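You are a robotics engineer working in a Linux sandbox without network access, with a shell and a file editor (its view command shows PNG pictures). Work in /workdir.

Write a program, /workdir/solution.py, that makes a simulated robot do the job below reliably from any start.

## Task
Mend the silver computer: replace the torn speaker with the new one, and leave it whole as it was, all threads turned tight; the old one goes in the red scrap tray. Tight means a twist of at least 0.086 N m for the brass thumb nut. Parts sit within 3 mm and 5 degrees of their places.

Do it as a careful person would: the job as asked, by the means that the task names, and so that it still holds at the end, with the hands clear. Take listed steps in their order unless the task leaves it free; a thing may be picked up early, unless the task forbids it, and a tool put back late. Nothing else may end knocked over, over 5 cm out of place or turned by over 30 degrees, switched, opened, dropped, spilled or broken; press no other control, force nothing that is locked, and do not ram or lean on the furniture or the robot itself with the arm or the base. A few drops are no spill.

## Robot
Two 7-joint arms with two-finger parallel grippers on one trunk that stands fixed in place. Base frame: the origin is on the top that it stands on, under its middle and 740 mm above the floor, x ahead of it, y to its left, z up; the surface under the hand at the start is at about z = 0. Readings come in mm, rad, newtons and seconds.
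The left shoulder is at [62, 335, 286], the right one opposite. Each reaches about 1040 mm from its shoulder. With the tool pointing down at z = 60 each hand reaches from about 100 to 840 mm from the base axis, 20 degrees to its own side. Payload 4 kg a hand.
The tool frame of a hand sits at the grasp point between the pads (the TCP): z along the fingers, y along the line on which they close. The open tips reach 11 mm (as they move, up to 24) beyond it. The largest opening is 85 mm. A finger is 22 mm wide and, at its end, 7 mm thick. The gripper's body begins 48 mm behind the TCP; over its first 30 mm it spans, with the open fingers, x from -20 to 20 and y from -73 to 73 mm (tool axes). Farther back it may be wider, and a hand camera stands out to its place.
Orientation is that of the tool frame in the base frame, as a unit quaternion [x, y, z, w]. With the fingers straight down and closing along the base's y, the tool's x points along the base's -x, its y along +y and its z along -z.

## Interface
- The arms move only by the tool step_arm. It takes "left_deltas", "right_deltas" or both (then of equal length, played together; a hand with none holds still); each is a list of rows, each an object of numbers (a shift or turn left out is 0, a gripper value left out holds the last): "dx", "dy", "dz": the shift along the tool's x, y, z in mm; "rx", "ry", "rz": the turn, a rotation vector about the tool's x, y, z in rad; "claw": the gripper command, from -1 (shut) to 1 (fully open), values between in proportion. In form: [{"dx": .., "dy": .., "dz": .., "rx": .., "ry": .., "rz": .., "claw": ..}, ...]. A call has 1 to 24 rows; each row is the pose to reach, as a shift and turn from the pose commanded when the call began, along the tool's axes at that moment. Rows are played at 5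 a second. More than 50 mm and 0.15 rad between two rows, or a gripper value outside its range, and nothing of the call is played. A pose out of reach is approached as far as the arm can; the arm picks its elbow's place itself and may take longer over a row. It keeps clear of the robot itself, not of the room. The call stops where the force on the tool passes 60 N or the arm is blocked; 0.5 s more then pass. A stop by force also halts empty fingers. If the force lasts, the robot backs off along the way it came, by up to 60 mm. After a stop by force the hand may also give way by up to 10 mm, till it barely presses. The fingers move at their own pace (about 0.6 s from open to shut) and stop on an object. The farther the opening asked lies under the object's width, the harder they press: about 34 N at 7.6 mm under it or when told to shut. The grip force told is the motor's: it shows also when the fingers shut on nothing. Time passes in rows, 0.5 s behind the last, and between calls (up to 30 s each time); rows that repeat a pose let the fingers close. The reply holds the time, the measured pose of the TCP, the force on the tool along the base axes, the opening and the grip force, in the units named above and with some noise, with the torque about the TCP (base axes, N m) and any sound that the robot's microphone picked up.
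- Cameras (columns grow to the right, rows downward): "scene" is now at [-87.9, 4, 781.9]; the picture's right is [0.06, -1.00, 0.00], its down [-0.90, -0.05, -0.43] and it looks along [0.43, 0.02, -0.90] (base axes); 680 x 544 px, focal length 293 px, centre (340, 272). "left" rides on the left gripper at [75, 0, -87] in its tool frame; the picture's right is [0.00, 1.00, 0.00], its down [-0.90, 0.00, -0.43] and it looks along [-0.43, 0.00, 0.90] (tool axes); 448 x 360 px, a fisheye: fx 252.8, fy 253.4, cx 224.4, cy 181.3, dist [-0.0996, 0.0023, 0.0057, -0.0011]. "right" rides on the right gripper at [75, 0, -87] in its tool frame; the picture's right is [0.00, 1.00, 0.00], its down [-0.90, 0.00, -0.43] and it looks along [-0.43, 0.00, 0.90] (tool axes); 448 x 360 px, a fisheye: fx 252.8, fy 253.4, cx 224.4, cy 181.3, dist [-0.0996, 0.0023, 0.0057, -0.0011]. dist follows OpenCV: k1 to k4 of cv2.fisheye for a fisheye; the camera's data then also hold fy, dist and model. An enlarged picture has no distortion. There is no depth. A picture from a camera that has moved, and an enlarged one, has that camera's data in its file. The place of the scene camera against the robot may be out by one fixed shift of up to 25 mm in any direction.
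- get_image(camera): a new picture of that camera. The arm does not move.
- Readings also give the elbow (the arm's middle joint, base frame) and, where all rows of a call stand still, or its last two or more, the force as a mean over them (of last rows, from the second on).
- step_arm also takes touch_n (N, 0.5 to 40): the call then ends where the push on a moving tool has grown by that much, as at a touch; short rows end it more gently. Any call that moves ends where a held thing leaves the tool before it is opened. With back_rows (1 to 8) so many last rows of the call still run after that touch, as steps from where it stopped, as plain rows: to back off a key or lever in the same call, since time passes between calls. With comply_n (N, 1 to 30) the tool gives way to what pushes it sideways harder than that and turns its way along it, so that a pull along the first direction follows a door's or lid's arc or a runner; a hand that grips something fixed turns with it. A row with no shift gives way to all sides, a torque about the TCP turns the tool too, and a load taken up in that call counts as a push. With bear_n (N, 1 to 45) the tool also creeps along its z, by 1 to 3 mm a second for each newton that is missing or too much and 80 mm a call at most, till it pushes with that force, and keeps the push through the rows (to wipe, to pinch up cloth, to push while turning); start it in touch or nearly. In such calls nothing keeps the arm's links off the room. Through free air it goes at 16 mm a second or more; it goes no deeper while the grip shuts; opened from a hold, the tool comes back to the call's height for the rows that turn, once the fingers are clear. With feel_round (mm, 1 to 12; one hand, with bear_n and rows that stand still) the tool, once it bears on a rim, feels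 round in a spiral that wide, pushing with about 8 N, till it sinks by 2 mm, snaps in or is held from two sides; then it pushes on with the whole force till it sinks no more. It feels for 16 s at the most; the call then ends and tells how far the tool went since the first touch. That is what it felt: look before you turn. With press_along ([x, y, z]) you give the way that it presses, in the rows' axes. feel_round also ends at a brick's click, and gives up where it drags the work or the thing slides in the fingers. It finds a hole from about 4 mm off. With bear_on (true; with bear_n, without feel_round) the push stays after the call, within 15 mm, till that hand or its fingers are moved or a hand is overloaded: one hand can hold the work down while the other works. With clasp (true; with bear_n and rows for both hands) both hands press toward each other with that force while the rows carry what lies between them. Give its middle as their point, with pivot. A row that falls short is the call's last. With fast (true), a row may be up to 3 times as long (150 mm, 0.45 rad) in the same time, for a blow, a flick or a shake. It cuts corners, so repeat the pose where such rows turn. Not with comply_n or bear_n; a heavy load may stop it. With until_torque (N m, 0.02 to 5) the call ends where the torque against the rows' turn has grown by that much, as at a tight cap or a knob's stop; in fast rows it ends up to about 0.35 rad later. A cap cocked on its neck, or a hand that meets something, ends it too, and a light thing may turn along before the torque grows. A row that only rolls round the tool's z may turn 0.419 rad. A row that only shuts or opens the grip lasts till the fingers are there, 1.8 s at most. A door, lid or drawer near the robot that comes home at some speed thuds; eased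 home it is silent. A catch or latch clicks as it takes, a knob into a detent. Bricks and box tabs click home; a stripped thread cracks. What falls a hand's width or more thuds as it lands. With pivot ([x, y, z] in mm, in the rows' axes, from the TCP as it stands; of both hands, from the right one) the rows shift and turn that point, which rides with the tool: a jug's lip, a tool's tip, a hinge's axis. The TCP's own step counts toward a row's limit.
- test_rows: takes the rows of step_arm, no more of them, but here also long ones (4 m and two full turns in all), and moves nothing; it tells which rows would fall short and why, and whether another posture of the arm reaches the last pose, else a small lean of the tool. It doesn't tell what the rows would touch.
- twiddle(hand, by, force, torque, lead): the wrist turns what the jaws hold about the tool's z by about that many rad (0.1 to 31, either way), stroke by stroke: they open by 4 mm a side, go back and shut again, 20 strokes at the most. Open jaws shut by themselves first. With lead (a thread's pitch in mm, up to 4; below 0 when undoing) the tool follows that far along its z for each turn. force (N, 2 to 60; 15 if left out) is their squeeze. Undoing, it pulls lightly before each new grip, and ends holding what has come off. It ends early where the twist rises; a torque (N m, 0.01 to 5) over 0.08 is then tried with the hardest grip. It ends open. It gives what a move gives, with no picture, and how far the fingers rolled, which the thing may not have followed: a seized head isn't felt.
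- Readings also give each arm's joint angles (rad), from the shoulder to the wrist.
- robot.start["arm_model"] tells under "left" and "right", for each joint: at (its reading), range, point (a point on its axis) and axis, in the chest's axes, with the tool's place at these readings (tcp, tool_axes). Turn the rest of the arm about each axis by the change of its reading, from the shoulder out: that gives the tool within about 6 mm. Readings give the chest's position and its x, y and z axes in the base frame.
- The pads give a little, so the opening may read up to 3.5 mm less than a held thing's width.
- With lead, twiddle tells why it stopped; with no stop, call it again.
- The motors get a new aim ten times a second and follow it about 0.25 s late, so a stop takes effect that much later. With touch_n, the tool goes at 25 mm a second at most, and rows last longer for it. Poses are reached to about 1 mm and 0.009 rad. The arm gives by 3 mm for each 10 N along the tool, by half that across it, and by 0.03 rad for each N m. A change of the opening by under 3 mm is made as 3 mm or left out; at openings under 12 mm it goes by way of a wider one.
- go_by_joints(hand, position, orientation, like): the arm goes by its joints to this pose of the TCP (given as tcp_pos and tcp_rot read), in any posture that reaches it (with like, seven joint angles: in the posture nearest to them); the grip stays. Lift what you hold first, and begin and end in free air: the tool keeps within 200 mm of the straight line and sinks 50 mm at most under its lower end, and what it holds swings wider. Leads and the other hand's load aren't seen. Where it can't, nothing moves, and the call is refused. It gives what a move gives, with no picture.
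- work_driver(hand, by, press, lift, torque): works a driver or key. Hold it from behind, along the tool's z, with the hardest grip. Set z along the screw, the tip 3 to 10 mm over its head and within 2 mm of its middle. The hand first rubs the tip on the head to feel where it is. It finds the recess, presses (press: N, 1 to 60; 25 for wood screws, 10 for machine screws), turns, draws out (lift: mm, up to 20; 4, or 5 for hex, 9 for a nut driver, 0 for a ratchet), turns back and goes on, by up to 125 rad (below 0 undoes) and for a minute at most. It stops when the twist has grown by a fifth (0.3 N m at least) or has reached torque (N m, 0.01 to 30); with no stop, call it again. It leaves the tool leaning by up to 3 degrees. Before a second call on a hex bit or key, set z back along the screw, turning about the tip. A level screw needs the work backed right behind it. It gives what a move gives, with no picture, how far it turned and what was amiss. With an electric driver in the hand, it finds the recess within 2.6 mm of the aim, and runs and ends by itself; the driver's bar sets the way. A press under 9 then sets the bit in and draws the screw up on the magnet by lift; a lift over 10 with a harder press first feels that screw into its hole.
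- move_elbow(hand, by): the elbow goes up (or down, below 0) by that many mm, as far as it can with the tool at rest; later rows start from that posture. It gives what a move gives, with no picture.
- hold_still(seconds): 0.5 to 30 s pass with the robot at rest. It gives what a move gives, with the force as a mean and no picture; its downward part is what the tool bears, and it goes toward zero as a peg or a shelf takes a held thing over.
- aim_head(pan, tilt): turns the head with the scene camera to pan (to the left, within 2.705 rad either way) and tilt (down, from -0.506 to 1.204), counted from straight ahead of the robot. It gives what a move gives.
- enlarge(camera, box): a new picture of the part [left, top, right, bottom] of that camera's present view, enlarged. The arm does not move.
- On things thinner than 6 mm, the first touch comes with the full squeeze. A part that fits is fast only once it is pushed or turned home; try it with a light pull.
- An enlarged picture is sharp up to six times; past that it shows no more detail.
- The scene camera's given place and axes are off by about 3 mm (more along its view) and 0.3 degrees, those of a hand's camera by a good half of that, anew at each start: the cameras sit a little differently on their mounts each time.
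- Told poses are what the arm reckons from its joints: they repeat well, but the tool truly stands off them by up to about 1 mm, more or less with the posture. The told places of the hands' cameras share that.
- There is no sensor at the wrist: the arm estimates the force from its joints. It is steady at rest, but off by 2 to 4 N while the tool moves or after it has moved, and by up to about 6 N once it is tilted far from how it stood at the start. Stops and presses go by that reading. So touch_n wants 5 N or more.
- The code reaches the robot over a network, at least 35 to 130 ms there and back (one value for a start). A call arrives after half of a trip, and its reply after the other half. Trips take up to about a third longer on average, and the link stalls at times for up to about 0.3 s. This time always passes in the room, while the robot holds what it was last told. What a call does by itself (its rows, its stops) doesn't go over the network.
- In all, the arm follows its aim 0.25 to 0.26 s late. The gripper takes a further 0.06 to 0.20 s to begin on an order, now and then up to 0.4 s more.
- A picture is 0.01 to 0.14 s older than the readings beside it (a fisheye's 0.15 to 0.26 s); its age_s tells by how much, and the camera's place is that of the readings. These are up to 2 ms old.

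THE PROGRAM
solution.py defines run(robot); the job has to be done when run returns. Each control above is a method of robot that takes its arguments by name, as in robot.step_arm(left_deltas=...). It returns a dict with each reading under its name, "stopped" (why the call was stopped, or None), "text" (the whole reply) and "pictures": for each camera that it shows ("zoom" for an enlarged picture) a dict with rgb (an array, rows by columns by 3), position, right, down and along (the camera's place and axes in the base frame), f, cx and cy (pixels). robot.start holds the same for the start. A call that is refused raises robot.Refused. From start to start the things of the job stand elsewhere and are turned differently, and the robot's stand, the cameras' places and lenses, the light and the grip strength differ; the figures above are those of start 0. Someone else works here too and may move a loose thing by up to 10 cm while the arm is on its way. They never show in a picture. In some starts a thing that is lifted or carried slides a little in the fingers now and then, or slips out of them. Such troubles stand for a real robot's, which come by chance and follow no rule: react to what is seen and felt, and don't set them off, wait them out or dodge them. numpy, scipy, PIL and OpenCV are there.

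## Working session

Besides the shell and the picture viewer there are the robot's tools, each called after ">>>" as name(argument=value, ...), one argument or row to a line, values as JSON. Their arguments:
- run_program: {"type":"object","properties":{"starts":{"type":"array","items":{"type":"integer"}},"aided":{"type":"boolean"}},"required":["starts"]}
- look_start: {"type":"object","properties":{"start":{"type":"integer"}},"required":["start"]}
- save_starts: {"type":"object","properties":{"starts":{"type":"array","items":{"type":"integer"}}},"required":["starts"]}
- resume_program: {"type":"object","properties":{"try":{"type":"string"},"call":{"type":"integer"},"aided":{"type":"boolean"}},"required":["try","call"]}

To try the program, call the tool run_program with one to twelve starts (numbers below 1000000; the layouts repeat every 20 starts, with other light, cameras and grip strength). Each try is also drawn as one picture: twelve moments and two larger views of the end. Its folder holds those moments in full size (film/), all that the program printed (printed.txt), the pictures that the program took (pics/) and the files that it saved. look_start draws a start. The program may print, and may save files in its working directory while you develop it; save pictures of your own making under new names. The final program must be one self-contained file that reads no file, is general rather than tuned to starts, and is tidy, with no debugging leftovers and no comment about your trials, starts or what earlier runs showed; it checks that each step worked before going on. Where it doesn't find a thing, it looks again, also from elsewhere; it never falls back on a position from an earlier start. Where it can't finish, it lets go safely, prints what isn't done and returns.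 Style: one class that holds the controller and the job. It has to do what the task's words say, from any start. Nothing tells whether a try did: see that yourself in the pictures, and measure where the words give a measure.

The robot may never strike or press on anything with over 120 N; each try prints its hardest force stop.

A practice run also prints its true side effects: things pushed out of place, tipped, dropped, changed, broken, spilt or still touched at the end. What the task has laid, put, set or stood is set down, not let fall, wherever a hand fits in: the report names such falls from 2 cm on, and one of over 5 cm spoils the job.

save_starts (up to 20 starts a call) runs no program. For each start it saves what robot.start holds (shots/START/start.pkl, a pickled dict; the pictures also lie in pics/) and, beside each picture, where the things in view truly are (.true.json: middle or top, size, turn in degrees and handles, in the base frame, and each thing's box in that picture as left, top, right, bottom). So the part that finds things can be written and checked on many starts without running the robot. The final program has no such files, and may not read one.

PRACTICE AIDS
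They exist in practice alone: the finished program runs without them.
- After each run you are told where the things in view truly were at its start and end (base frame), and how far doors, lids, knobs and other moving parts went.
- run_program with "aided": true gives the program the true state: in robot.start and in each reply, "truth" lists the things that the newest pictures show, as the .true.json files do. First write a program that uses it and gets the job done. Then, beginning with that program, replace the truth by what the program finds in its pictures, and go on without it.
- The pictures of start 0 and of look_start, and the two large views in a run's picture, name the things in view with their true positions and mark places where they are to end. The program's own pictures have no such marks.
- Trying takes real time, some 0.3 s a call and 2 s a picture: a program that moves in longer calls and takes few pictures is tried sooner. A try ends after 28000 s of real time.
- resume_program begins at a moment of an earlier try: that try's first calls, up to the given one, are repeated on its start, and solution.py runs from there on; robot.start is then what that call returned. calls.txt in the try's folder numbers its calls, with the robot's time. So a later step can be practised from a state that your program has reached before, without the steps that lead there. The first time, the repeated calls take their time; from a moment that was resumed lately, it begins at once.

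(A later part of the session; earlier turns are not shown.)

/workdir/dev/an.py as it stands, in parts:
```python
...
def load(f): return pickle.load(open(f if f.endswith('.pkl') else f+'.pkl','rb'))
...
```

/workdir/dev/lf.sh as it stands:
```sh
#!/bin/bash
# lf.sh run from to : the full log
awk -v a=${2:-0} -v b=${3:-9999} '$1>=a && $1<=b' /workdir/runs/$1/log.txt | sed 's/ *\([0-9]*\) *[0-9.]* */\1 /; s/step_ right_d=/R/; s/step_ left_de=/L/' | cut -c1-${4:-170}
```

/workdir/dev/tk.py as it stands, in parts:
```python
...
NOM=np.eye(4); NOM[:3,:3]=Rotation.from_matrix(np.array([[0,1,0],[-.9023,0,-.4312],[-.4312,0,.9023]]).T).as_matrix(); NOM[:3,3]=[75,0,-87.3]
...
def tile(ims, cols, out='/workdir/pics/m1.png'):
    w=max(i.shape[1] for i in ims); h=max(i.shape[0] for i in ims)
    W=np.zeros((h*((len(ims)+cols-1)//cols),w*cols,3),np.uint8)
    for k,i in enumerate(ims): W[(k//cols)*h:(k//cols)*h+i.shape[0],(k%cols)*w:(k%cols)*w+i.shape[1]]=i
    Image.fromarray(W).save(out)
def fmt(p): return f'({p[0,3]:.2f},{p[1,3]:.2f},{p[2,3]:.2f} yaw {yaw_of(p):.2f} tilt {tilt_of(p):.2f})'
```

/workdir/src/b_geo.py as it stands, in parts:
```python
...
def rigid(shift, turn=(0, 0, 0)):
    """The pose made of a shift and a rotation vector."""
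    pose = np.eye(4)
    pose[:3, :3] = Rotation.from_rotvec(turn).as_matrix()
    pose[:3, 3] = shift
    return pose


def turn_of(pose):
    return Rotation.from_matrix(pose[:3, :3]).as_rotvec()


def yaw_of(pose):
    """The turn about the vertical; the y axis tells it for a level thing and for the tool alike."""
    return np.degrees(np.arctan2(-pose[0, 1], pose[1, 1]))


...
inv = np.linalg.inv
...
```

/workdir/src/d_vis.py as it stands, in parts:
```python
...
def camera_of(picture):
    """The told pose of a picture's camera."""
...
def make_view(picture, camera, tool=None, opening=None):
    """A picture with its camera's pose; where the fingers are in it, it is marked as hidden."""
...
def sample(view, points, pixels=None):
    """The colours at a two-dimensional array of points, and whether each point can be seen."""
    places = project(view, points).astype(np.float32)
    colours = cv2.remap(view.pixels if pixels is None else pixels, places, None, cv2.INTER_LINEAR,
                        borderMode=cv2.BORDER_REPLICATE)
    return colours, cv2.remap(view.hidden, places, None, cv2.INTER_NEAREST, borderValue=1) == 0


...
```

```bash
cd /workdir; cat > dev/t2.py <<'EOF'
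exec(open('/workdir/dev/tk.py').read())
import os
for run in sorted(os.listdir('/workdir/runs')):
    T=[];C=[]
    for f in sorted(glob.glob(f'/workdir/runs/{run}/*.pkl')):
        try: p=pickle.load(open(f,'rb'))
        except Exception: continue
        if isinstance(p,dict) and 'readings' in p and 'dist' in p and 'right_tcp_pos' in p['readings']:
            r=p['readings']; t=rigid(r['right_tcp_pos'],Rotation.from_quat(r['right_tcp_rot']).as_rotvec()); c=camera_of(p)
            if np.linalg.norm(t[:3,3]-c[:3,3])<130: T.append(t);C.append(c)
    if len(T)<6 or np.ptp([yaw_of(t) for t in T])<80: continue
    A=np.vstack([np.hstack([t[:3,:3],np.eye(3)[:,:2]]) for t in T]); b=np.concatenate([c[:3,3]-t[:3,3] for t,c in zip(T,C)])
    x=np.linalg.lstsq(A,b,rcond=None)[0]
    w=np.concatenate([t[:3,:3]@Rotation.from_matrix(t[:3,:3].T@c[:3,:3]@NOM[:3,:3].T).as_rotvec() for t,c in zip(T,C)])
    y=np.linalg.lstsq(A,w,rcond=None)[0]
    print(run,len(T),'mount',np.round(x[:3],2),'base',np.round(x[3:],2),'res',np.round((A@x-b).std(),2),'| rot tool',np.round(np.degrees(y[:3]),2),'base',np.round(np.degrees(y[3:]),2),'res',np.round(np.degrees((A@y-w).std()),3))
print(r['right_tcp_pos'],r['right_tcp_rot'],p['position'],p['right'])
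for k in range(0,20,3):
    s=pickle.load(open(f'/workdir/shots/{k}/start.pkl','rb'))
    for h in ('left','right'):
        t=rigid(s[h+'_tcp_pos'],Rotation.from_quat(s[h+'_tcp_rot']).as_rotvec()); m=inv(t)@camera_of(s['pictures'][h])
        print(k,h,np.round(m[:3,3],2),np.round(np.degrees(turn_of(m@inv(NOM))),2),end='   ')
    print()
print([l for l in s['text'].split('\n') if 'ride' in l or 'camera' in l][:3])
EOF
python3 dev/t2.py
```

```text
Traceback (most recent call last):
  File "/workdir/dev/t2.py", line 17, in <module>
    print(r['right_tcp_pos'],r['right_tcp_rot'],p['position'],p['right'])
                                                ~^^^^^^^^^^^^
KeyError: 'position'
```

```bash
cd /workdir; for d in runs/0*; do echo -n "$d:$(ls $d/*.pkl 2>/dev/null | wc -l) "; done; echo; python3 - <<'EOF'
exec(open('/workdir/dev/tk.py').read())
for k in range(0,20,3):
    s=pickle.load(open(f'/workdir/shots/{k}/start.pkl','rb'))
    for h in ('left','right'):
        t=rigid(s[h+'_tcp_pos'],Rotation.from_quat(s[h+'_tcp_rot']).as_rotvec()); m=inv(t)@camera_of(s['pictures'][h])
        print(k,h,np.round(m[:3,3],2),np.round(np.degrees(turn_of(m@inv(NOM))),2),end='   ')
    print()
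print(s['right_tcp_pos'],s['right_tcp_rot'],s['pictures']['right']['position'],s['pictures']['right']['right'])
for f in sorted(glob.glob('/workdir/runs/00[3-9]*/*.pkl'))[::12]:
    p=pickle.load(open(f,'rb')); print(f,list(p.keys())[-4:] if isinstance(p,dict) else type(p))
EOF
```

```text
runs/002_start0:0 runs/003_start0:25 runs/004_start0:9 runs/005_start0:25 runs/006_start0:3 runs/007_start0:16 runs/008_start0:5 runs/009_start0:3 runs/010_start1:5 runs/010_start18:5 runs/010_start2:5 runs/010_start3:5 runs/010_start4:5 runs/010_start5:5 runs/011_start0:17 runs/012_start0:44 runs/013_start0:16 runs/014_start18:0 runs/015_start0:1 runs/016_start0:23 runs/016_start1:24 runs/016_start2:42 runs/016_start3:40 runs/017_start2:0 runs/018_start0:10 runs/018_start1:22 runs/018_start15:10 runs/018_start18:19 runs/018_start4:10 runs/018_start7:10 runs/019_start0:50 runs/019_start1:24 runs/019_start18:62 runs/019_start4:44 runs/019_start5:33 runs/019_start6:68 runs/019_start8:57 runs/019_start9:48 runs/020_start18:0 
0 left [ 75.83  -0.8  -87.35] [ 0.01  0.13 -0.08]   0 right [ 75.22   1.25 -87.05] [0.05 0.12 0.05]   
3 left [ 75.13  -0.75 -87.65] [0.1  0.1  0.02]   3 right [ 76.1    1.03 -86.9 ] [ 0.1  -0.01 -0.01]   
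6 left [ 76.33   0.11 -87.15] [-0.06  0.05 -0.03]   6 right [ 74.    0.8 -86.7] [-0.1   0.07 -0.07]   
9 left [ 75.2    1.05 -87.1 ] [0.05 0.11 0.09]   9 right [ 74.2   -0.65 -87.  ] [ 0.01  0.06 -0.  ]   
12 left [ 74.8  -0.8 -87.4] [-0.05  0.13 -0.05]   12 right [ 75.85   0.45 -87.1 ] [-0.06  0.17 -0.05]   
15 left [ 75.3   -0.65 -87.2 ] [-0.03  0.07 -0.04]   15 right [ 75.83   0.8  -87.15] [-0.07  0.14 -0.07]   
18 left [ 73.88  -0.28 -87.05] [0.01 0.   0.02]   18 right [ 76.3  -1.  -87. ] [ 0.    0.04 -0.05]   
[481.6, -251.8, 251.1] [0.0, 1.0, 0.0, 0.0] [ 405.3 -252.8  338.1] [-9.e-04  1.e+00 -0.e+00]
/workdir/runs/003_start0/a0.pkl ['model', 'age_s', 'rgb', 'readings']
/workdir/runs/003_start0/b2_brk.pkl ['cy', 'age_s', 'rgb', 'readings']
/workdir/runs/003_start0/l4.pkl ['cy', 'age_s', 'rgb', 'readings']
/workdir/runs/005_start0/b0_guard.pkl ['cy', 'age_s', 'rgb', 'readings']
/workdir/runs/005_start0/b2_guard.pkl ['cy', 'age_s', 'rgb', 'readings']
/workdir/runs/006_start0/link_1.pkl ['cy', 'age_s', 'rgb', 'readings']
/workdir/runs/007_start0/guard_4.pkl ['cy', 'age_s', 'rgb', 'readings']
/workdir/runs/009_start0/held.pkl ['cy', 'age_s', 'rgb', 'readings']
```

```bash
cd /workdir; python3 - <<'EOF'
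exec(open('/workdir/dev/tk.py').read())
for run in ['003_start0','005_start0','010_start2','010_start3','012_start0']:
  print(run)
  for f in sorted(glob.glob(f'/workdir/runs/{run}/*.pkl'))[:44:(4 if 'start0' in run else 1)]:
    p=pickle.load(open(f,'rb'))
    if not isinstance(p,dict) or 'readings' not in p: continue
    r=p['readings']; t=rigid(r['right_tcp_pos'],Rotation.from_quat(r['right_tcp_rot']).as_rotvec()); c=camera_of(p); m=inv(t)@c
    print('  ',f[-14:],fmt(t),'tool',np.round(m[:3,3]-[75,0,-87.2],2),'base',np.round(t[:3,:3]@(m[:3,3]-[75,0,-87.2]),2),np.round(np.degrees(turn_of(m@inv(NOM))),2))
EOF
```

```text
003_start0
   _start0/a0.pkl (442.20,-126.40,274.00 yaw 0.11 tilt 0.11) tool [163.22 245.88 143.32] base [-163.43  245.55 -143.65] [-0.09  0.22  0.15]
   t0/b0_link.pkl (442.20,-126.40,274.00 yaw 0.11 tilt 0.11) tool [193.22 247.34 192.76] base [-193.33  246.95 -193.15] [0.35 0.38 0.11]
   0/b1_guard.pkl (442.30,-126.40,274.00 yaw 0.11 tilt 0.11) tool [170.73 188.49 192.41] base [-170.73  188.15 -192.75] [  0.43   0.42 -41.87]
   rt0/b2_brk.pkl (442.30,-126.40,274.00 yaw 0.11 tilt 0.11) tool [112.41 351.18 194.32] base [-112.73  350.95 -194.55] [ 0.43  0.28 90.06]
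   _start0/b3.pkl (442.30,-126.40,274.00 yaw 0.11 tilt 0.11) tool [ 32.22 293.71 192.89] base [ -32.43  293.65 -192.95] [ -0.28   0.18 150.27]
   rt0/b3_nut.pkl (442.30,-126.40,274.00 yaw 0.11 tilt 0.11) tool [ 32.22 293.91 192.79] base [ -32.43  293.85 -192.85] [ -0.28   0.17 150.14]
   _start0/l4.pkl (442.20,-126.40,274.00 yaw 0.11 tilt 0.11) tool [ 453.82  131.56 -421.76] base [-454.93  130.65  420.85] [-76.32   2.06 159.93]
005_start0
   _start0/b0.pkl (290.00,129.90,109.60 yaw -0.00 tilt 0.11) tool [0.37 1.1  0.15] base [-0.37  1.1  -0.15] [ 0.09  0.12 -0.03]
   t0/b0_nutA.pkl (290.00,129.90,109.60 yaw -0.00 tilt 0.11) tool [0.37 1.1  0.15] base [-0.37  1.1  -0.15] [ 0.09  0.12 -0.03]
   0/b1_guard.pkl (254.50,80.30,110.60 yaw -90.16 tilt 0.34) tool [1.57 0.31 0.32] base [ 0.32  1.57 -0.32] [ 0.07 -0.08  0.04]
   _start0/b2.pkl (219.70,130.20,109.50 yaw 179.77 tilt 0.34) tool [ 0.22 -1.    0.25] base [ 0.23  1.   -0.25] [-0.09 -0.04  0.04]
   t0/b2_nutA.pkl (219.70,130.20,109.50 yaw 179.77 tilt 0.34) tool [ 0.22 -1.    0.25] base [ 0.23  1.   -0.25] [-0.09 -0.05  0.06]
   0/b3_guard.pkl (255.60,170.80,110.80 yaw 90.00 tilt 0.16) tool [-1.    0.15  0.3 ] base [-0.15  1.   -0.3 ] [-0.06  0.08  0.01]
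   5_start0/s.pkl (255.60,170.80,110.80 yaw 90.00 tilt 0.16) tool [  91.7   345.4  -582.93] base [-343.75  -91.7   583.9 ] [ 41.44  39.2  -86.32]
010_start2
   _start2/n0.pkl (330.00,-149.80,201.70 yaw 0.00 tilt 0.23) tool [-0.6  -0.45  0.2 ] base [ 0.6  -0.45 -0.2 ] [0.01 0.12 0.07]
   _start2/n1.pkl (330.00,-149.80,201.70 yaw 0.00 tilt 0.23) tool [-0.6  -0.25  0.2 ] base [ 0.6  -0.25 -0.2 ] [0.06 0.12 0.08]
   _start2/v0.pkl (240.10,129.70,150.20 yaw -179.89 tilt 0.23) tool [0.95 0.85 0.1 ] base [ 0.95 -0.85 -0.1 ] [0.03 0.08 0.04]
   _start2/v1.pkl (260.80,130.20,149.90 yaw -0.00 tilt 0.16) tool [-0.57 -0.77  0.05] base [ 0.57 -0.77 -0.05] [0.   0.04 0.09]
010_start3
   _start3/n0.pkl (330.60,-149.40,199.90 yaw -0.23 tilt 0.16) tool [0.73 0.87 0.45] base [-0.73  0.87 -0.45] [ 0.03  0.01 -0.05]
   _start3/n1.pkl (330.60,-149.40,199.90 yaw -0.23 tilt 0.16) tool [0.73 0.97 0.45] base [-0.73  0.97 -0.45] [ 0.02  0.02 -0.04]
   _start3/v0.pkl (241.00,181.00,150.10 yaw 180.00 tilt 0.11) tool [-0.43 -0.9   0.15] base [-0.43  0.9  -0.15] [0.02 0.09 0.01]
   _start3/v1.pkl (260.40,180.70,149.90 yaw -0.34 tilt 0.00) tool [0.71 0.85 0.  ] base [-0.7   0.85 -0.  ] [ 0.1   0.07 -0.02]
012_start0
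   rt0/c0_all.pkl (254.90,115.70,110.60 yaw -0.11 tilt 0.00) tool [0.4  0.75 0.2 ] base [-0.4   0.75 -0.2 ] [ 0.04  0.13 -0.08]
   rt0/c1_all.pkl (254.30,115.50,110.90 yaw -89.92 tilt 0.26) tool [ 0.82 -0.12  0.31] base [-0.12  0.82 -0.3 ] [ 0.12  0.04 -0.02]
   rt0/c2_all.pkl (255.00,115.40,110.70 yaw -179.77 tilt 0.16) tool [-0.07 -0.77  0.45] base [-0.07  0.77 -0.45] [-0.02 -0.    0.04]
   rt0/c3_all.pkl (254.90,114.90,110.90 yaw 105.11 tilt 0.23) tool [-1.2  -0.48  0.02] base [ 0.16  1.28 -0.02] [-0.08  0.13 -0.05]
   rt0/e0_all.pkl (255.40,184.40,90.60 yaw 90.16 tilt 0.41) tool [-1.28  0.03  0.12] base [-0.03  1.28 -0.13] [-0.05  0.04 -0.05]
   rt0/e1_all.pkl (200.30,130.20,90.00 yaw 179.88 tilt 0.62) tool [-0.45 -0.92  0.31] base [-0.45  0.92 -0.29] [-0.02  0.02  0.  ]
   rt0/e2_all.pkl (249.60,70.50,89.80 yaw -90.00 tilt 0.11) tool [ 1.08 -0.18  0.19] base [-0.18  1.08 -0.19] [-0.   -0.02  0.01]
   rt0/e3_all.pkl (304.80,129.40,90.40 yaw 0.00 tilt 0.34) tool [-0.2   1.08 -0.01] base [0.2  1.08 0.  ] [-0.06  0.05 -0.04]
   rt0/guard0.pkl (265.80,81.90,67.30 yaw -90.16 tilt 0.26) tool [ 1.52 -0.25  0.01] base [-0.24  1.52 -0.01] [0.03 0.06 0.03]
   _start0/n1.pkl (202.40,130.60,85.50 yaw 156.82 tilt 0.62) tool [-0.56 -1.    0.21] base [-0.12  1.14 -0.2 ] [-0.03  0.01 -0.  ]
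   _start0/s3.pkl (462.00,-96.30,68.60 yaw 91.94 tilt 0.26) tool [-0.94  0.04 -0.09] base [-0.07  0.94  0.09] [-0.13  0.15  0.04]
```

```bash
cd /workdir; dev/lf.sh 019_start8 330 347 150 | sed 's/stopped in row/ST/'; dev/lf.sh 019_start8 362 366 200; dev/lf.sh 019_start8 379 386 150;  dev/lf.sh 019_start8 433 461 190 | sed 's/stopped in row/ST/'
```

```text
330 R18 (202.7,126.8,73.7 y-89.6 t0.4) F [0.3, -0.9, 0.5] o 14.1 
331 v45 load near thumb nut (202.9,126.5,46.5 y0.4 t0.8) seen 0.70 match 0.88 TRUE (202.0,128.0,47.0 y-66.0 t0.0) tilt 1 ERR 1.0 -1.5 -0.5 0.0
331 in hand [ 0.7 -0.9  0.9] [-0.1  0.6 -0. ]
331 v45 spot computer (252.0,128.2,0.5 y0.2 t0.1) seen 0.67 match 0.81 TRUE (251.0,130.0,0.0 y-0.0 t0.0) tilt 0 ERR 1.0 -1.8 0.5 0.2
332 R2 touch_n=10 (203.6,126.6,68.0 y-89.5 t0.6) F [-0.6, 1.2, 0.8] o 14.1 
333 R11 touch_n=8 (204.2,128.0,60.6 y-89.5 t0.7) F [-1.8, 0.7, 1.7] o 14.1 ST 9 (right hand): TOUCH now l
333 lower gap 4.9 off [-0.8  0.8]
334 R1 (204.7,127.2,59.7 y-89.6 t0.6) F [-1.0, 2.9, 0.5] o 14.1 
335 R22 (204.3,129.2,59.0 y107.0 t0.7) F [2.5, 4.5, -4.6] o 14.1 
336 R5 (205.0,129.2,58.9 y69.6 t0.6) F [3.8, 1.3, -5.5] o 14.1 
337 R5 touch_n=6 (204.8,128.8,58.8 y69.4 t0.8) F [4.1, 3.6, -5.0] o 14.1 ST 5 (right hand): TOUCH now l
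338 R1 (204.8,128.8,58.9 y69.6 t0.7) F [4.5, 3.9, -6.1] o 14.1 
339 R1 (204.8,128.8,58.9 y69.4 t0.8) F [1.2, 1.0, 1.1] o 24.0 
340 R1 (202.7,127.7,62.7 y70.0 t0.1) F [1.2, 0.0, -0.5] o 24.0 
341 R14 (202.9,128.2,62.4 y30.1 t0.3) F [-0.4, -0.4, 1.0] o 24.0 
342 R1 (203.9,126.8,61.9 y29.9 t0.3) F [0.3, -1.7, 1.1] o 14.1 
343 R14 until_t=0.2 (204.2,126.7,61.5 y69.5 t0.1) F [3.8, -3.6, -0.7] o 14.1 
344 R1 (204.1,126.9,61.6 y69.2 t0.2) F [0.3, 0.1, -1.5] o 24.0 
345 R1 (202.9,128.1,61.7 y69.8 t0.2) F [0.0, -1.8, 0.2] o 24.0 
346 R14 (202.6,128.3,61.4 y30.0 t0.4) F [-0.6, -0.2, 0.1] o 24.0 
347 R1 (203.4,126.4,61.2 y29.9 t0.1) F [1.2, -3.5, 0.0] o 14.1 
362 R1 (202.9,126.8,59.7 y29.9 t0.4) F [2.3, -2.8, 0.5] o 14.1 
363 R14 until_t=0.2 (203.2,126.8,59.3 y69.6 t0.0) F [1.9, -2.7, -0.1] o 14.1 
364 R1 (203.2,126.9,59.4 y69.4 t0.0) F [1.2, -0.3, 0.5] o 24.0 
365 R1 (202.2,128.1,59.3 y70.0 t0.0) F [0.0, 0.6, 0.8] o 24.0 
365 ===== tighten near thumb nut real 960
366 twidd hand=right by=14 lead=0.7 force=18 torque=0.14 (204.0,127.5,58.0 y-96.0 t0.6) F [-0.3, -1.2, -0.3] o 22.0 fingers rolled: 10.001|strokes: 6|stopped: the twist at the wrist rose to the torque
379 v47 load far thumb nut (299.2,126.4,45.7 y0.3 t0.2) seen 0.63 match 0.89 TRUE (299.0,129.0,48.0 y-67.0 t0.0) tilt 0 ERR 0.2 -2.6 -2.3 -0.0
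379 in hand [-0.7 -0.9  0.4] [ 0.  -0.1 -0. ]
379 v47 spot computer (252.4,126.8,0.3 y0.5 t0.1) seen 0.66 match 0.80 TRUE (251.0,129.0,0.0 y-0.0 t0.0) tilt 0 ERR 1.4 -2.2 0.3 0.5
380 R2 touch_n=10 (300.1,127.0,66.0 y-89.1 t0.2) F [1.1, 0.1, 1.6] o 13.6 
381 R10 touch_n=8 (300.2,127.7,57.1 y-89.1 t0.2) F [0.1, -1.2, 1.6] o 13.6 stopped in row 10 (right hand): TOUCH now 
381 lower gap 2.4 off [-1.2 -0.2]
382 R1 (300.2,127.7,57.0 y-89.1 t0.2) F [-0.1, -1.8, 3.6] o 13.6 
383 R22 (300.0,128.6,56.5 y106.9 t0.5) F [0.1, 2.1, 0.9] o 14.1 
384 R5 (300.3,128.6,56.4 y69.8 t0.5) F [-0.6, 4.7, 2.2] o 14.1 
385 R5 touch_n=6 (300.3,128.6,56.4 y69.6 t0.5) F [-0.4, 0.7, 1.0] o 14.1 stopped in row 3 (right hand): TOUCH now l
386 R1 (300.3,128.6,56.4 y70.0 t0.5) F [0.8, 3.8, -0.2] o 14.1 
433 R7 touch_n=12 (487.7,-316.7,38.1 y-88.9 t0.3) F [-0.5, 1.3, -0.6] o 31.9 
434 R8 touch_n=15 (487.4,-317.0,72.9 y-88.9 t0.3) F [1.6, 0.4, 0.0] o 31.9 
435 R20 (287.6,179.2,72.4 y-89.5 t0.1) F [1.3, -1.4, 0.3] o 31.9 
436 v52 load link (289.1,179.3,46.6 y0.4 t1.3) seen 0.69 match 1.00 TRUE (288.0,180.0,47.0 y1.0 t0.0) tilt 1 ERR 1.1 -0.8 -0.4 -0.6
436 in hand [0.7 0.  0.4] [0.  1.3 0. ]
436 v52 spot computer (252.7,126.4,0.0 y0.5 t0.1) seen 0.37 match 0.79 TRUE (252.0,128.0,0.0 y-0.0 t0.0) tilt 0 ERR 0.7 -1.6 0.0 0.5
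437 R2 touch_n=10 (288.3,178.6,62.7 y-89.5 t1.1) F [-0.4, 0.0, 1.8] o 31.9 
438 R10 touch_n=8 (288.1,179.6,52.4 y-89.5 t1.0) F [-1.3, -1.1, 6.6] o 31.9 
438 lower gap 1.1 off [-0.2  0.7]
439 R19 touch_n=26 (288.1,179.9,51.4 y-89.5 t1.1) F [-0.8, 0.1, 4.0] o 31.9 ST 17 (right hand): TOUCH now 
440 R19 touch_n=36 (288.0,180.2,50.1 y-89.6 t0.8) F [-5.2, -9.6, 31.2] o 31.9 heard: snap
441 R1 (288.3,179.8,50.0 y-89.6 t0.8) F [0.4, -0.1, 1.0] o 42.0 
442 R5 touch_n=15 (288.6,180.2,46.7 y-89.6 t0.8) F [0.0, -0.4, 2.5] o 41.6 ST 2 (right hand): TOUCH now l
442 !!!!! RuntimeError('the hand is caught')
443 R1 (288.5,179.0,46.4 y-89.6 t1.4) F [0.4, 0.6, 0.6] o 51.7 
444 R6 touch_n=15 (288.6,179.6,72.8 y-89.6 t1.3) F [1.2, -2.2, -0.7] o 51.7 
445 R3 (288.3,180.4,72.9 y-89.4 t0.3) F [2.1, 0.5, 0.2] o 45.5 
446 v53 spot link (288.5,178.8,24.4 y0.5 t0.5) seen 1.00 match 1.00 TRUE (288.0,180.0,26.0 y-0.0 t0.0) tilt 0 ERR 0.5 -1.2 -1.6 0.5
447 R3 (288.3,178.4,72.6 y-89.4 t0.3) F [1.0, 0.0, -0.6] o 46.0 
448 R3 touch_n=8 (288.9,178.5,61.3 y-89.4 t0.3) F [-0.2, -0.9, 2.5] o 45.5 
449 R8 touch_n=6 (289.1,177.4,49.2 y-89.4 t0.3) F [-0.3, 0.1, 1.1] o 45.5 
449 lower gap -0.7 off [ 0.6 -1.2]
450 R1 (288.5,178.2,49.2 y-89.4 t0.3) F [1.3, -0.3, 1.2] o 31.9 heard: pop
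451 R7 touch_n=12 (288.4,178.4,61.7 y-89.4 t0.2) F [0.7, -0.2, -1.9] o 31.9 
452 R3 touch_n=15 (288.7,177.9,73.3 y-89.4 t0.2) F [-1.9, 0.1, -1.2] o 31.9 
453 R3 (288.7,179.0,73.0 y-89.4 t0.2) F [-0.3, 0.8, 0.2] o 31.9 
454 v54 load link (290.0,179.5,48.1 y1.0 t0.3) seen 0.69 match 1.00 TRUE (289.0,181.0,50.0 y1.0 t0.0) tilt 0 ERR 1.1 -1.5 -1.9 -0.0
454 in hand [ 1.7  0.1 -0.7] [ 0.2 -0.4 -0.3]
454 v54 spot computer (252.8,126.9,0.0 y0.6 t0.1) seen 0.38 match 0.77 TRUE (252.0,128.0,0.0 y-0.0 t0.0) tilt 0 ERR 0.8 -1.1 0.0 0.6
455 R3 touch_n=10 (288.5,178.3,61.0 y-89.7 t0.5) F [-1.4, -0.9, 1.4] o 31.9 
456 R10 touch_n=8 (288.5,178.6,50.3 y-89.7 t0.6) F [-2.1, -1.3, 6.5] o 31.9 
456 lower gap 0.2 off [0.2 0.2]
457 R19 touch_n=26 (288.1,178.8,49.6 y-89.6 t0.6) F [-0.9, -0.8, 2.3] o 31.9 heard: snap|ST 17 (right hand): TOUCH now 
458 R1 (288.0,177.8,49.5 y-89.6 t0.5) F [0.2, -0.1, 1.6] o 42.0 heard: pop
459 R5 touch_n=15 (288.2,178.4,73.0 y-89.7 t0.6) F [0.4, -0.3, -0.3] o 42.0 
460 R3 (288.0,178.5,72.6 y-89.6 t0.5) F [0.4, -0.4, -0.3] o 42.0 
461 v55 spot link (288.3,179.8,26.7 y1.0 t0.1) seen 1.00 match 0.98 TRUE (288.0,181.0,27.0 y-0.0 t0.0) tilt 0 ERR 0.3 -1.2 -0.3 1.0
461 v55 spot computer (252.6,126.7,0.1 y0.6 t0.1) seen 0.44 match 0.74 TRUE (252.0,128.0,0.0 y-0.0 t0.0) tilt 0 ERR 0.6 -1.3 0.1 0.6
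461 ===== rest real 1473
```

```bash
cd /workdir; for s in 0 1 4 5 6 8 9 18; do echo "-- $s"; grep -B1 "in hand" runs/019_start$s/log.txt | grep -v "^--" | paste - - | sed -E 's/ *([0-9]+) +[0-9.]+ v[0-9]+ load ([a-z ]+) \(.*match ([0-9.]+).*tilt ([0-9]+) ERR.*in hand/\1 \2 m\3 tilt\4/' | awk '{l=$0; gsub(/[\[\]]/," ",l); n=split(l,a," "); x=a[n-5];z=a[n-3];p=a[n-1]; if (x>2.5||x<-2.5||z>1.6||z<-1.6||p>2.5||p<-2.5|| $0 ~ /m0.[0-5]/ || $0 ~ /tilt([2-9]|1[0-9])/) print}'; done
```

```text
-- 0
188 new speaker m0.29 tilt2 [ 0.1  0.  -1.6] [0. 0. 0.]
-- 1
23 link m0.97 tilt0 [-2.3  0.   1.6] [ 0.   6.2 -0. ]
-- 4
210 torn speaker m0.64 tilt7 [-1.4  0.4  0.9] [-0.1  1.6  0.8]
-- 5
-- 6
40 guard m0.90 tilt0 [-2.7  0.9  0.6] [-0.   0.  -0.2]
200 bracket m0.84 tilt9 [-2.7  0.9  6.4] [ 0.1  8.1 -0.3]
217 torn speaker m0.89 tilt0 [-2.8  0.2  0.4] [0.1 0.2 0.2]
250 new speaker m0.76 tilt1 [ 2.3 -1.5 -2.6] [ -0.7  -0.2 178.8]
299 bracket m0.81 tilt9 [-4.2  1.   6.7] [ 0.1 -7.7  0.3]
314 bracket m0.80 tilt2 [-4.9  0.9  6.5] [ 0.  -6.1  0.1]
331 bracket m0.76 tilt0 [-2.7  1.  -0. ] [ 0.2  0.7 -0.1]
346 bracket m0.89 tilt1 [-3.1  1.   0.1] [ 0.2  1.3 -0.1]
377 bracket m0.94 tilt0 [-2.7  1.   0.1] [ 0.2  0.8 -0.1]
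-- 8
193 new speaker m0.88 tilt1 [-0.1 -0.3 -2.2] [ -1.2  -0.3 179.7]
-- 9
24 link m1.00 tilt0 [-1.6  0.   0.7] [ 0.1  3.5 -0.3]
325 far thumb nut m0.92 tilt0 [-2.1 -0.4  1.2] [0.1 2.6 0. ]
-- 18
174 torn speaker m0.92 tilt1 [ 0.9 -1.5  1.9] [ 0.1  0.3 -0. ]
194 new speaker m0.88 tilt1 [-1.3 -0.2 -2. ] [-0.   0.5  0.8]
264 bracket m0.76 tilt0 [ 2.4 -1.3  2.9] [-0.2 -2.2 -0. ]
279 bracket m0.79 tilt2 [ 2.4 -1.5  2.9] [-0.4 -2.5  0.2]
```

```bash
cd /workdir; grep -rhoE "the commanded pose[^|']*" runs/0*/printed.txt runs/0*/log.txt runs/0*/*.txt 2>/dev/null | sort | uniq -c | sort -rn | head; grep -h "TOUCH" runs/019_start*/log.txt | grep -oE "F \[[^]]*\]" | tr -d 'F[],' | awk '{print int($3)}' | sort -n | uniq -c | tr '\n' ';'; echo;  grep -h -B1 -A2 "heard" runs/019_start9/log.txt | sed 's/ *\([0-9]*\) *[0-9.]* */\1 /; s/step_ right_d=/R/' | cut -c1-130
```

```text
     62 the commanded pose now lies on the row
     30 the commanded pose is now the measured one
      6 the commanded pose is now
      2 the commanded pose is now the measured on
      1 -5;      4 -1;     67 0;     89 1;     35 2;      3 3;      2 4;
19 lower gap 0.2 off [-0.7 -0.4]
20 R1 (287.8,182.7,51.3 y-90.4 t0.1) F [-0.9, 0.2, 1.7] o 32.0 heard: pop
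21 R7 touch_n=12 (288.4,183.4,63.3 y-90.4 t0.1) F [-0.4, 0.0, 0.1] o 32.0 
22 R2 touch_n=15 (288.3,183.2,73.3 y-90.4 t0.1) F [-0.6, 0.2, -0.1] o 32.0 
 --
36 R1 (266.3,81.1,42.5 y-90.3 t0.4) F [-1.6, 2.2, -0.1] o 57.1 
37 R7 touch_n=12 (267.7,81.0,54.4 y-90.3 t0.4) F [-0.3, 1.3, -2.4] o 57.1 heard: pop
38 R4 touch_n=15 (267.3,81.9,72.8 y-90.3 t0.3) F [-0.2, 1.2, -2.5] o 57.1 
39 R17 (585.8,-215.8,73.3 y-90.2 t0.2) F [-0.5, 1.5, -0.5] o 57.1 
 --
402 R19 touch_n=26 (272.3,79.5,44.0 y-89.7 t0.6) F [-2.5, 2.8, 0.6] o 56.8 stopped in row 15 (right hand): TOUCH now 
403 R19 touch_n=36 (272.2,79.5,42.6 y-89.5 t0.6) F [-1.2, 2.9, 0.0] o 56.8 heard: snap|stopped in row 19 (right hand): TOUCH now 
404 R1 (273.0,79.9,41.8 y-89.5 t0.9) F [-0.6, 2.1, -0.1] o 68.6 
405 R7 touch_n=15 (272.9,79.9,72.9 y-89.5 t0.8) F [-1.8, 1.5, -1.4] o 68.6 
 --
418 lower gap 1.8 off [-0.8  0.2]
419 R19 touch_n=26 (291.8,182.4,51.9 y-89.5 t1.7) F [-3.1, 0.9, 1.1] o 32.0 heard: snap|stopped in row 17 (right hand): TOUCH now 
420 R1 (292.6,182.1,51.8 y-89.5 t1.7) F [-0.9, 1.4, 0.2] o 41.6 
421 R5 touch_n=15 (293.1,182.5,73.2 y-89.5 t1.6) F [-1.1, 1.9, -2.3] o 41.6 
```

```bash
cd /workdir; rm -f pics/m1.png; cat > dev/t3.py <<'EOF'
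exec(open('/workdir/dev/tk.py').read())
ims=[]
for k,(lx,ly) in ((5,(251,80)),(4,(201,180))):
    s=pickle.load(open(f'/workdir/shots/{k}/start.pkl','rb')); p=s['pictures']['scene']; v=make_view(p,camera_of(p))
    gx,gy=np.meshgrid(np.arange(620,-260,-2.),np.arange(150,-850,-2.),indexing='ij')
    c,_=sample(v,np.dstack([gx+lx,gy+ly,0*gx])); im=(255*(np.clip(c,0,255)/255)**.7).astype(np.uint8).copy()
    for x in range(-200,601,100): cv2.line(im,(0,(620-x)//2),(12,(620-x)//2),(255,255,0)); cv2.putText(im,str(x),(14,(620-x)//2+4),0,.4,(255,255,0))
    for y in range(-800,101,100): cv2.line(im,((150-y)//2,0),((150-y)//2,440),(255,255,0)); cv2.putText(im,str(y),((150-y)//2+2,12),0,.4,(255,0,0))
    ims.append(im)
tile(ims,2)
EOF
python3 dev/t3.py
```

```text
(no output)
```

View /workdir/pics/m1.png

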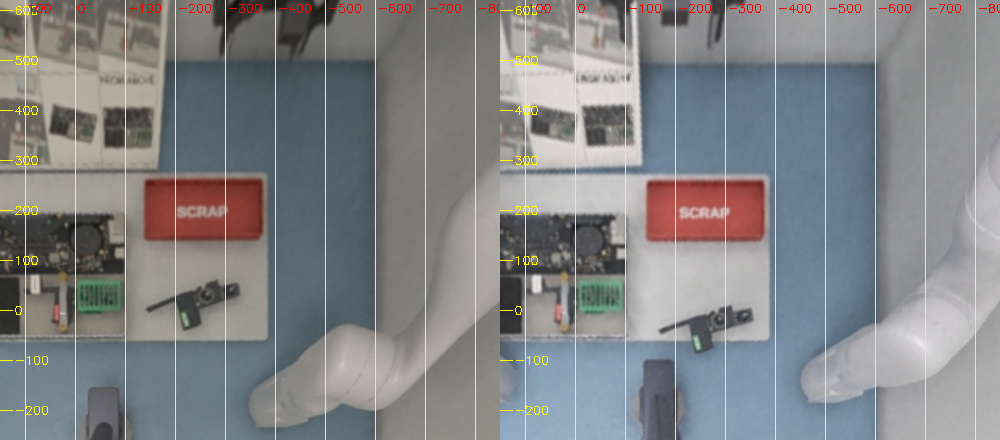

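```bash
cd /workdir; ls; wc -l src/*; cat dev/build.sh; cat src/a_head.py src/b_geo.py src/c_things.py
```

```text
dev
pics
runs
shots
solution.py
src
start0
   12 src/a_head.py
  105 src/b_geo.py
   76 src/c_things.py
  205 src/d_vis.py
  505 src/e_job.py
  903 total
#!/bin/bash
# build.sh [dev [limit [stop]]]
cd /workdir
cat src/a_head.py src/b_geo.py src/c_things.py src/d_vis.py src/e_job.py > solution.py
if [ "$1" = dev ]; then cat dev/dbg.py >> solution.py; echo "LIMIT=${2:-3000}; STOP=${3:-None}" >> solution.py; fi
python3 -m pyflakes solution.py 2>/dev/null; python3 -c "import ast;ast.parse(open('solution.py').read())"; wc -l solution.py
"""Replaces the torn speaker of the silver computer with the new one.

Every thing is known by its edges and is found by fitting them to the pictures of a hand camera.
Lengths are in mm, poses are 4 x 4 matrices in the base frame, and turns are in degrees unless
they go to the robot.
"""
from types import SimpleNamespace

import cv2
import numpy as np
from scipy.spatial.transform import Rotation

# ---------------------------------------------------------------- poses


def frame(x=0.0, y=0.0, z=0.0, yaw=0.0):
    """The pose of a level thing."""
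    return rigid((x, y, z), (0, 0, np.radians(yaw)))


def rigid(shift, turn=(0, 0, 0)):
    """The pose made of a shift and a rotation vector."""
    pose = np.eye(4)
    pose[:3, :3] = Rotation.from_rotvec(turn).as_matrix()
    pose[:3, 3] = shift
    return pose


def turn_of(pose):
    return Rotation.from_matrix(pose[:3, :3]).as_rotvec()


def yaw_of(pose):
    """The turn about the vertical; the y axis tells it for a level thing and for the tool alike."""
    return np.degrees(np.arctan2(-pose[0, 1], pose[1, 1]))


def tilt_of(pose):
    return np.degrees(np.arccos(min(1.0, abs(pose[2, 2]))))


def wrap(angle, period=360.0):
    return (angle + period / 2) % period - period / 2


def carry(pose, points):
    return np.asarray(points, float) @ pose[:3, :3].T + pose[:3, 3]


def raised(pose, by):
    return frame(z=by) @ pose


def at_height(pose, z):
    return raised(pose, z - pose[2, 3])


def levelled(pose, z):
    return frame(pose[0, 3], pose[1, 3], z, yaw_of(pose))


def apart(a, b):
    """The level distance between two poses."""
    return np.linalg.norm(a[:2, 3] - b[:2, 3])


def unit(vectors):
    return vectors / np.linalg.norm(vectors, axis=-1, keepdims=True)


def tip(opening):
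    """How far the fingertips reach beyond the TCP: they swing outward on links as they shut."""
    return np.sqrt(57.15 ** 2 - (opening / 2 - 5) ** 2) - 32.6


inv = np.linalg.inv
DOWN = np.diag([-1.0, 1.0, -1.0, 1.0])

# ---------------------------------------------------------------- shapes
# A shape is an array of edge samples: x, y, top, foot, the outward normal's x and y, and shade.
# Each sample is a bit of an upright wall. What outlines it is its foot while it faces the camera
# and its top while it faces away; a mark on a flat face has both at one height.

DARK, LIGHT, EITHER = 1, -1, 0


def wall(x0, y0, x1, y1, top, foot, shade=EITHER, pitch=2.0):
    """A straight edge with the thing on its left."""
    start, run = np.array([x0, y0], float), np.array([x1 - x0, y1 - y0], float)
    count = max(1, round(np.linalg.norm(run) / pitch))
    normal = unit(np.array([run[1], -run[0]]))
    return np.array([[*(start + run * (i + 0.5) / count), top, foot, *normal, shade] for i in range(count)])


def ring(x, y, radius, top, foot, shade=EITHER, pitch=1.5, arc=(0, 360)):
    """A round edge; a hole has a radius below zero."""
    count = max(3, round(abs(radius) * np.radians(arc[1] - arc[0]) / pitch))
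    angles = np.radians(arc[0] + (arc[1] - arc[0]) * (np.arange(count) + 0.5) / count)
    return np.array([[x + abs(radius) * c, y + abs(radius) * s, top, foot, np.sign(radius) * c, np.sign(radius) * s,
                      shade] for c, s in zip(np.cos(angles), np.sin(angles))])


def block(x0, y0, x1, y1, top, foot, shade=EITHER, corner=1.0, pitch=2.0):
    """The four sides of a box, without its corners."""
    return np.vstack([wall(*ends, top, foot, shade, pitch) for ends in (
        (x0 + corner, y0, x1 - corner, y0), (x1, y0 + corner, x1, y1 - corner),
        (x1 - corner, y1, x0 + corner, y1), (x0, y1 - corner, x0, y0 + corner))])


def shifted(shape, by):
    return shape + [by[0], by[1], by[2], by[2], 0, 0, 0]


def corners_of(shape):
    return np.vstack([shape[:, :3], shape[:, [0, 1, 3]]])


# ---------------------------------------------------------------- the things
# The computer's frame lies on the bench under the middle between its two studs, with x toward its
# main board. A part's frame lies under its middle, with the computer's axes when it is in its seat.


def edges(*walls, shade=EITHER):
    return np.vstack([wall(*row, shade) for row in walls])


CASE = np.vstack([
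    edges((62, 94, 62, 14, 14.4, 14.4), (62, 10, 62, -76, 17.5, 14.2), (61.9, -83, 61.9, -109, 14.7, 14.7),
          (-53, 87, 50, 86.9, 24, 14.3), (53.5, 91, 53.5, 130, 23.5, 14.9), shade=DARK),
    edges((-61.7, 130, -61.8, -109, 24.3, 8.5), (-48, -121.5, 55, -121.5, 24.9, 8),
          (-15.1, -36.4, -15.1, -67.4, 18.9, 18.4), (45, -67.4, 45, -36.4, 18.9, 13.6)),
    edges((37, 44.9, 51, 44.9, 25.5, 25.5), (51, 60.9, 37, 60.9, 25.5, 25.5), (52, 46, 52, 60, 25.5, 25.5),
          shade=LIGHT),
    ring(-48, 0, 4, 24.8, 24.8, LIGHT), ring(48, 0, 4, 24.8, 24.8, LIGHT)])
SPEAKER = shifted(np.vstack([
    edges((28.1, 77.6, 20.7, 74.3, 24.7, 17), (20.5, 70.7, 23, 60.7, 24.7, 18.1), (23.3, 57.6, 25.4, 20.6, 24.8, 18.1),
          (21.7, 16.2, -24.2, 20.1, 24.8, 17.2), (-34.5, 9.6, -34.5, -3.4, 25.2, 16.7),
          (-24.3, -18, -9.2, -20, 23.7, 21.1), (-4.8, -24.4, -5, -87.4, 24, 19.8), (-2.3, -106.7, 17.7, -109.5, 24, 22),
          (21.9, -92.4, 22.8, -76.4, 24.1, 21.3), (24.9, -72.3, 34.8, -73.4, 23.9, 21.3),
          (37.6, -70.4, 37.6, -50.4, 24, 20), (34.4, -7.4, 34.5, 5.6, 25.1, 17.5), (33.9, 14.6, 32.4, 40.6, 25.2, 19.5),
          (32, 43.6, 29.9, 74.6, 25.4, 19.1), shade=DARK),
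    ring(14.1, -41.3, 15.2, 24.9, 24.9, LIGHT, 3), ring(14.1, -41.3, 11.6, 24.9, 24.9, DARK, 3),
    block(-30.2, 7.9, -2.2, 17, 25.4, 25.4, LIGHT)]), (-1.7, 16, -15))
SLOTS = 9.3 * np.arange(8) - 32.55
GUARD = np.vstack([block(-28.4, -40.85, 28.4, 40.85, 11.5, 9.3, corner=3)]
                  + [wall(-17 * side, y + 3.45 * side, 17 * side, y + 3.45 * side, 11.5, 9.3, pitch=5)
                     for y in SLOTS for side in (-1, 1)])
LINK = block(-15.8, -7.9, 15.8, 7.9, 8.2, 0, pitch=1.5)
NUT = np.vstack([ring(0, 0, 7.55, 9, 0), ring(0, 0, 7.5, 9, 9), ring(0, 0, -2.3, 9, 9)])
BRACKET = np.vstack([piece for side in (-1, 1) for piece in (
    wall(24 * side, -6.4 * side, 40 * side, -6.4 * side, 2.4, 1.5),
    wall(40 * side, 6.4 * side, 24 * side, 6.4 * side, 2.4, 1.5),
    wall(20 * side, 6.25 * side, -20 * side, 6.25 * side, 8.2, 1.5),
    ring(48 * side, 0, 6.9, 2.9, 0.1, arc=(-30 - 90 * side, 210 - 90 * side)), ring(48 * side, 0, -2.5, 2.9, 2.9))])
TRAY = block(-54.2, -114.2, 54.2, 114.2, 19.5, 0, LIGHT, corner=10, pitch=4)

# A tint is a direction in the logarithms of red, green and blue, with the spots that show it.
RED, GREEN, BRASS = (1, -0.5, -0.5), (-0.5, 1, -0.5), (0, 1, -1)
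LABEL = [(x, y, 10.4) for x in (-28, -18, -8) for y in (26, 31)]


def make_thing(name, shape, height, spin=180, tint=None, spots=None, **facts):
    """Height is that of its frame where it first lies, spin half the turn after which it looks the same."""
    return SimpleNamespace(name=name, shape=shape, height=height, spin=spin, tint=tint, spots=spots,
                           pose=None, sighting=None, missed=False, **facts)


def make_part(name, shape, seat, grip, width, opening, park, proud=1.5, seated=True, **looks):
    """Grip is x, y, the fingertips' height and the tool's turn in the part's frame.

    Park is where it waits, in the computer's frame. Proud is how far above its seat it may come to
    rest before it is pushed or turned home.
    """
    x, y, tips, yaw = grip
    return make_thing(name, shape, BOARD, seat=frame(*seat), grip=frame(x, y, tips + tip(width), yaw) @ DOWN,
                      width=width, opening=opening, park=frame(*park), proud=proud, seated=seated, held=None,
                      taken=None, **looks)


def make_speaker(name, tint, seated):
    return make_part(name, SPEAKER, (1.7, -16, 15), (14.1, -43, 6.5, -90.5), 43, 53, (440, -480), seated=seated,
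                     tint=tint, spots=LABEL)


def make_nut(name, x, park):
    return make_part(name, NUT, (x, 0, 28), (0, 0, 1.7, -90), 14.5, 24, park, proud=5.9, spin=0, tint=BRASS,
                     spots=[(5 * c, 5 * s, 9) for c, s in ((1, 0), (0, 1), (-1, 0), (0, -1))])


BOARD = 8.0
PITCH = 0.7
TIGHT = 0.14
```

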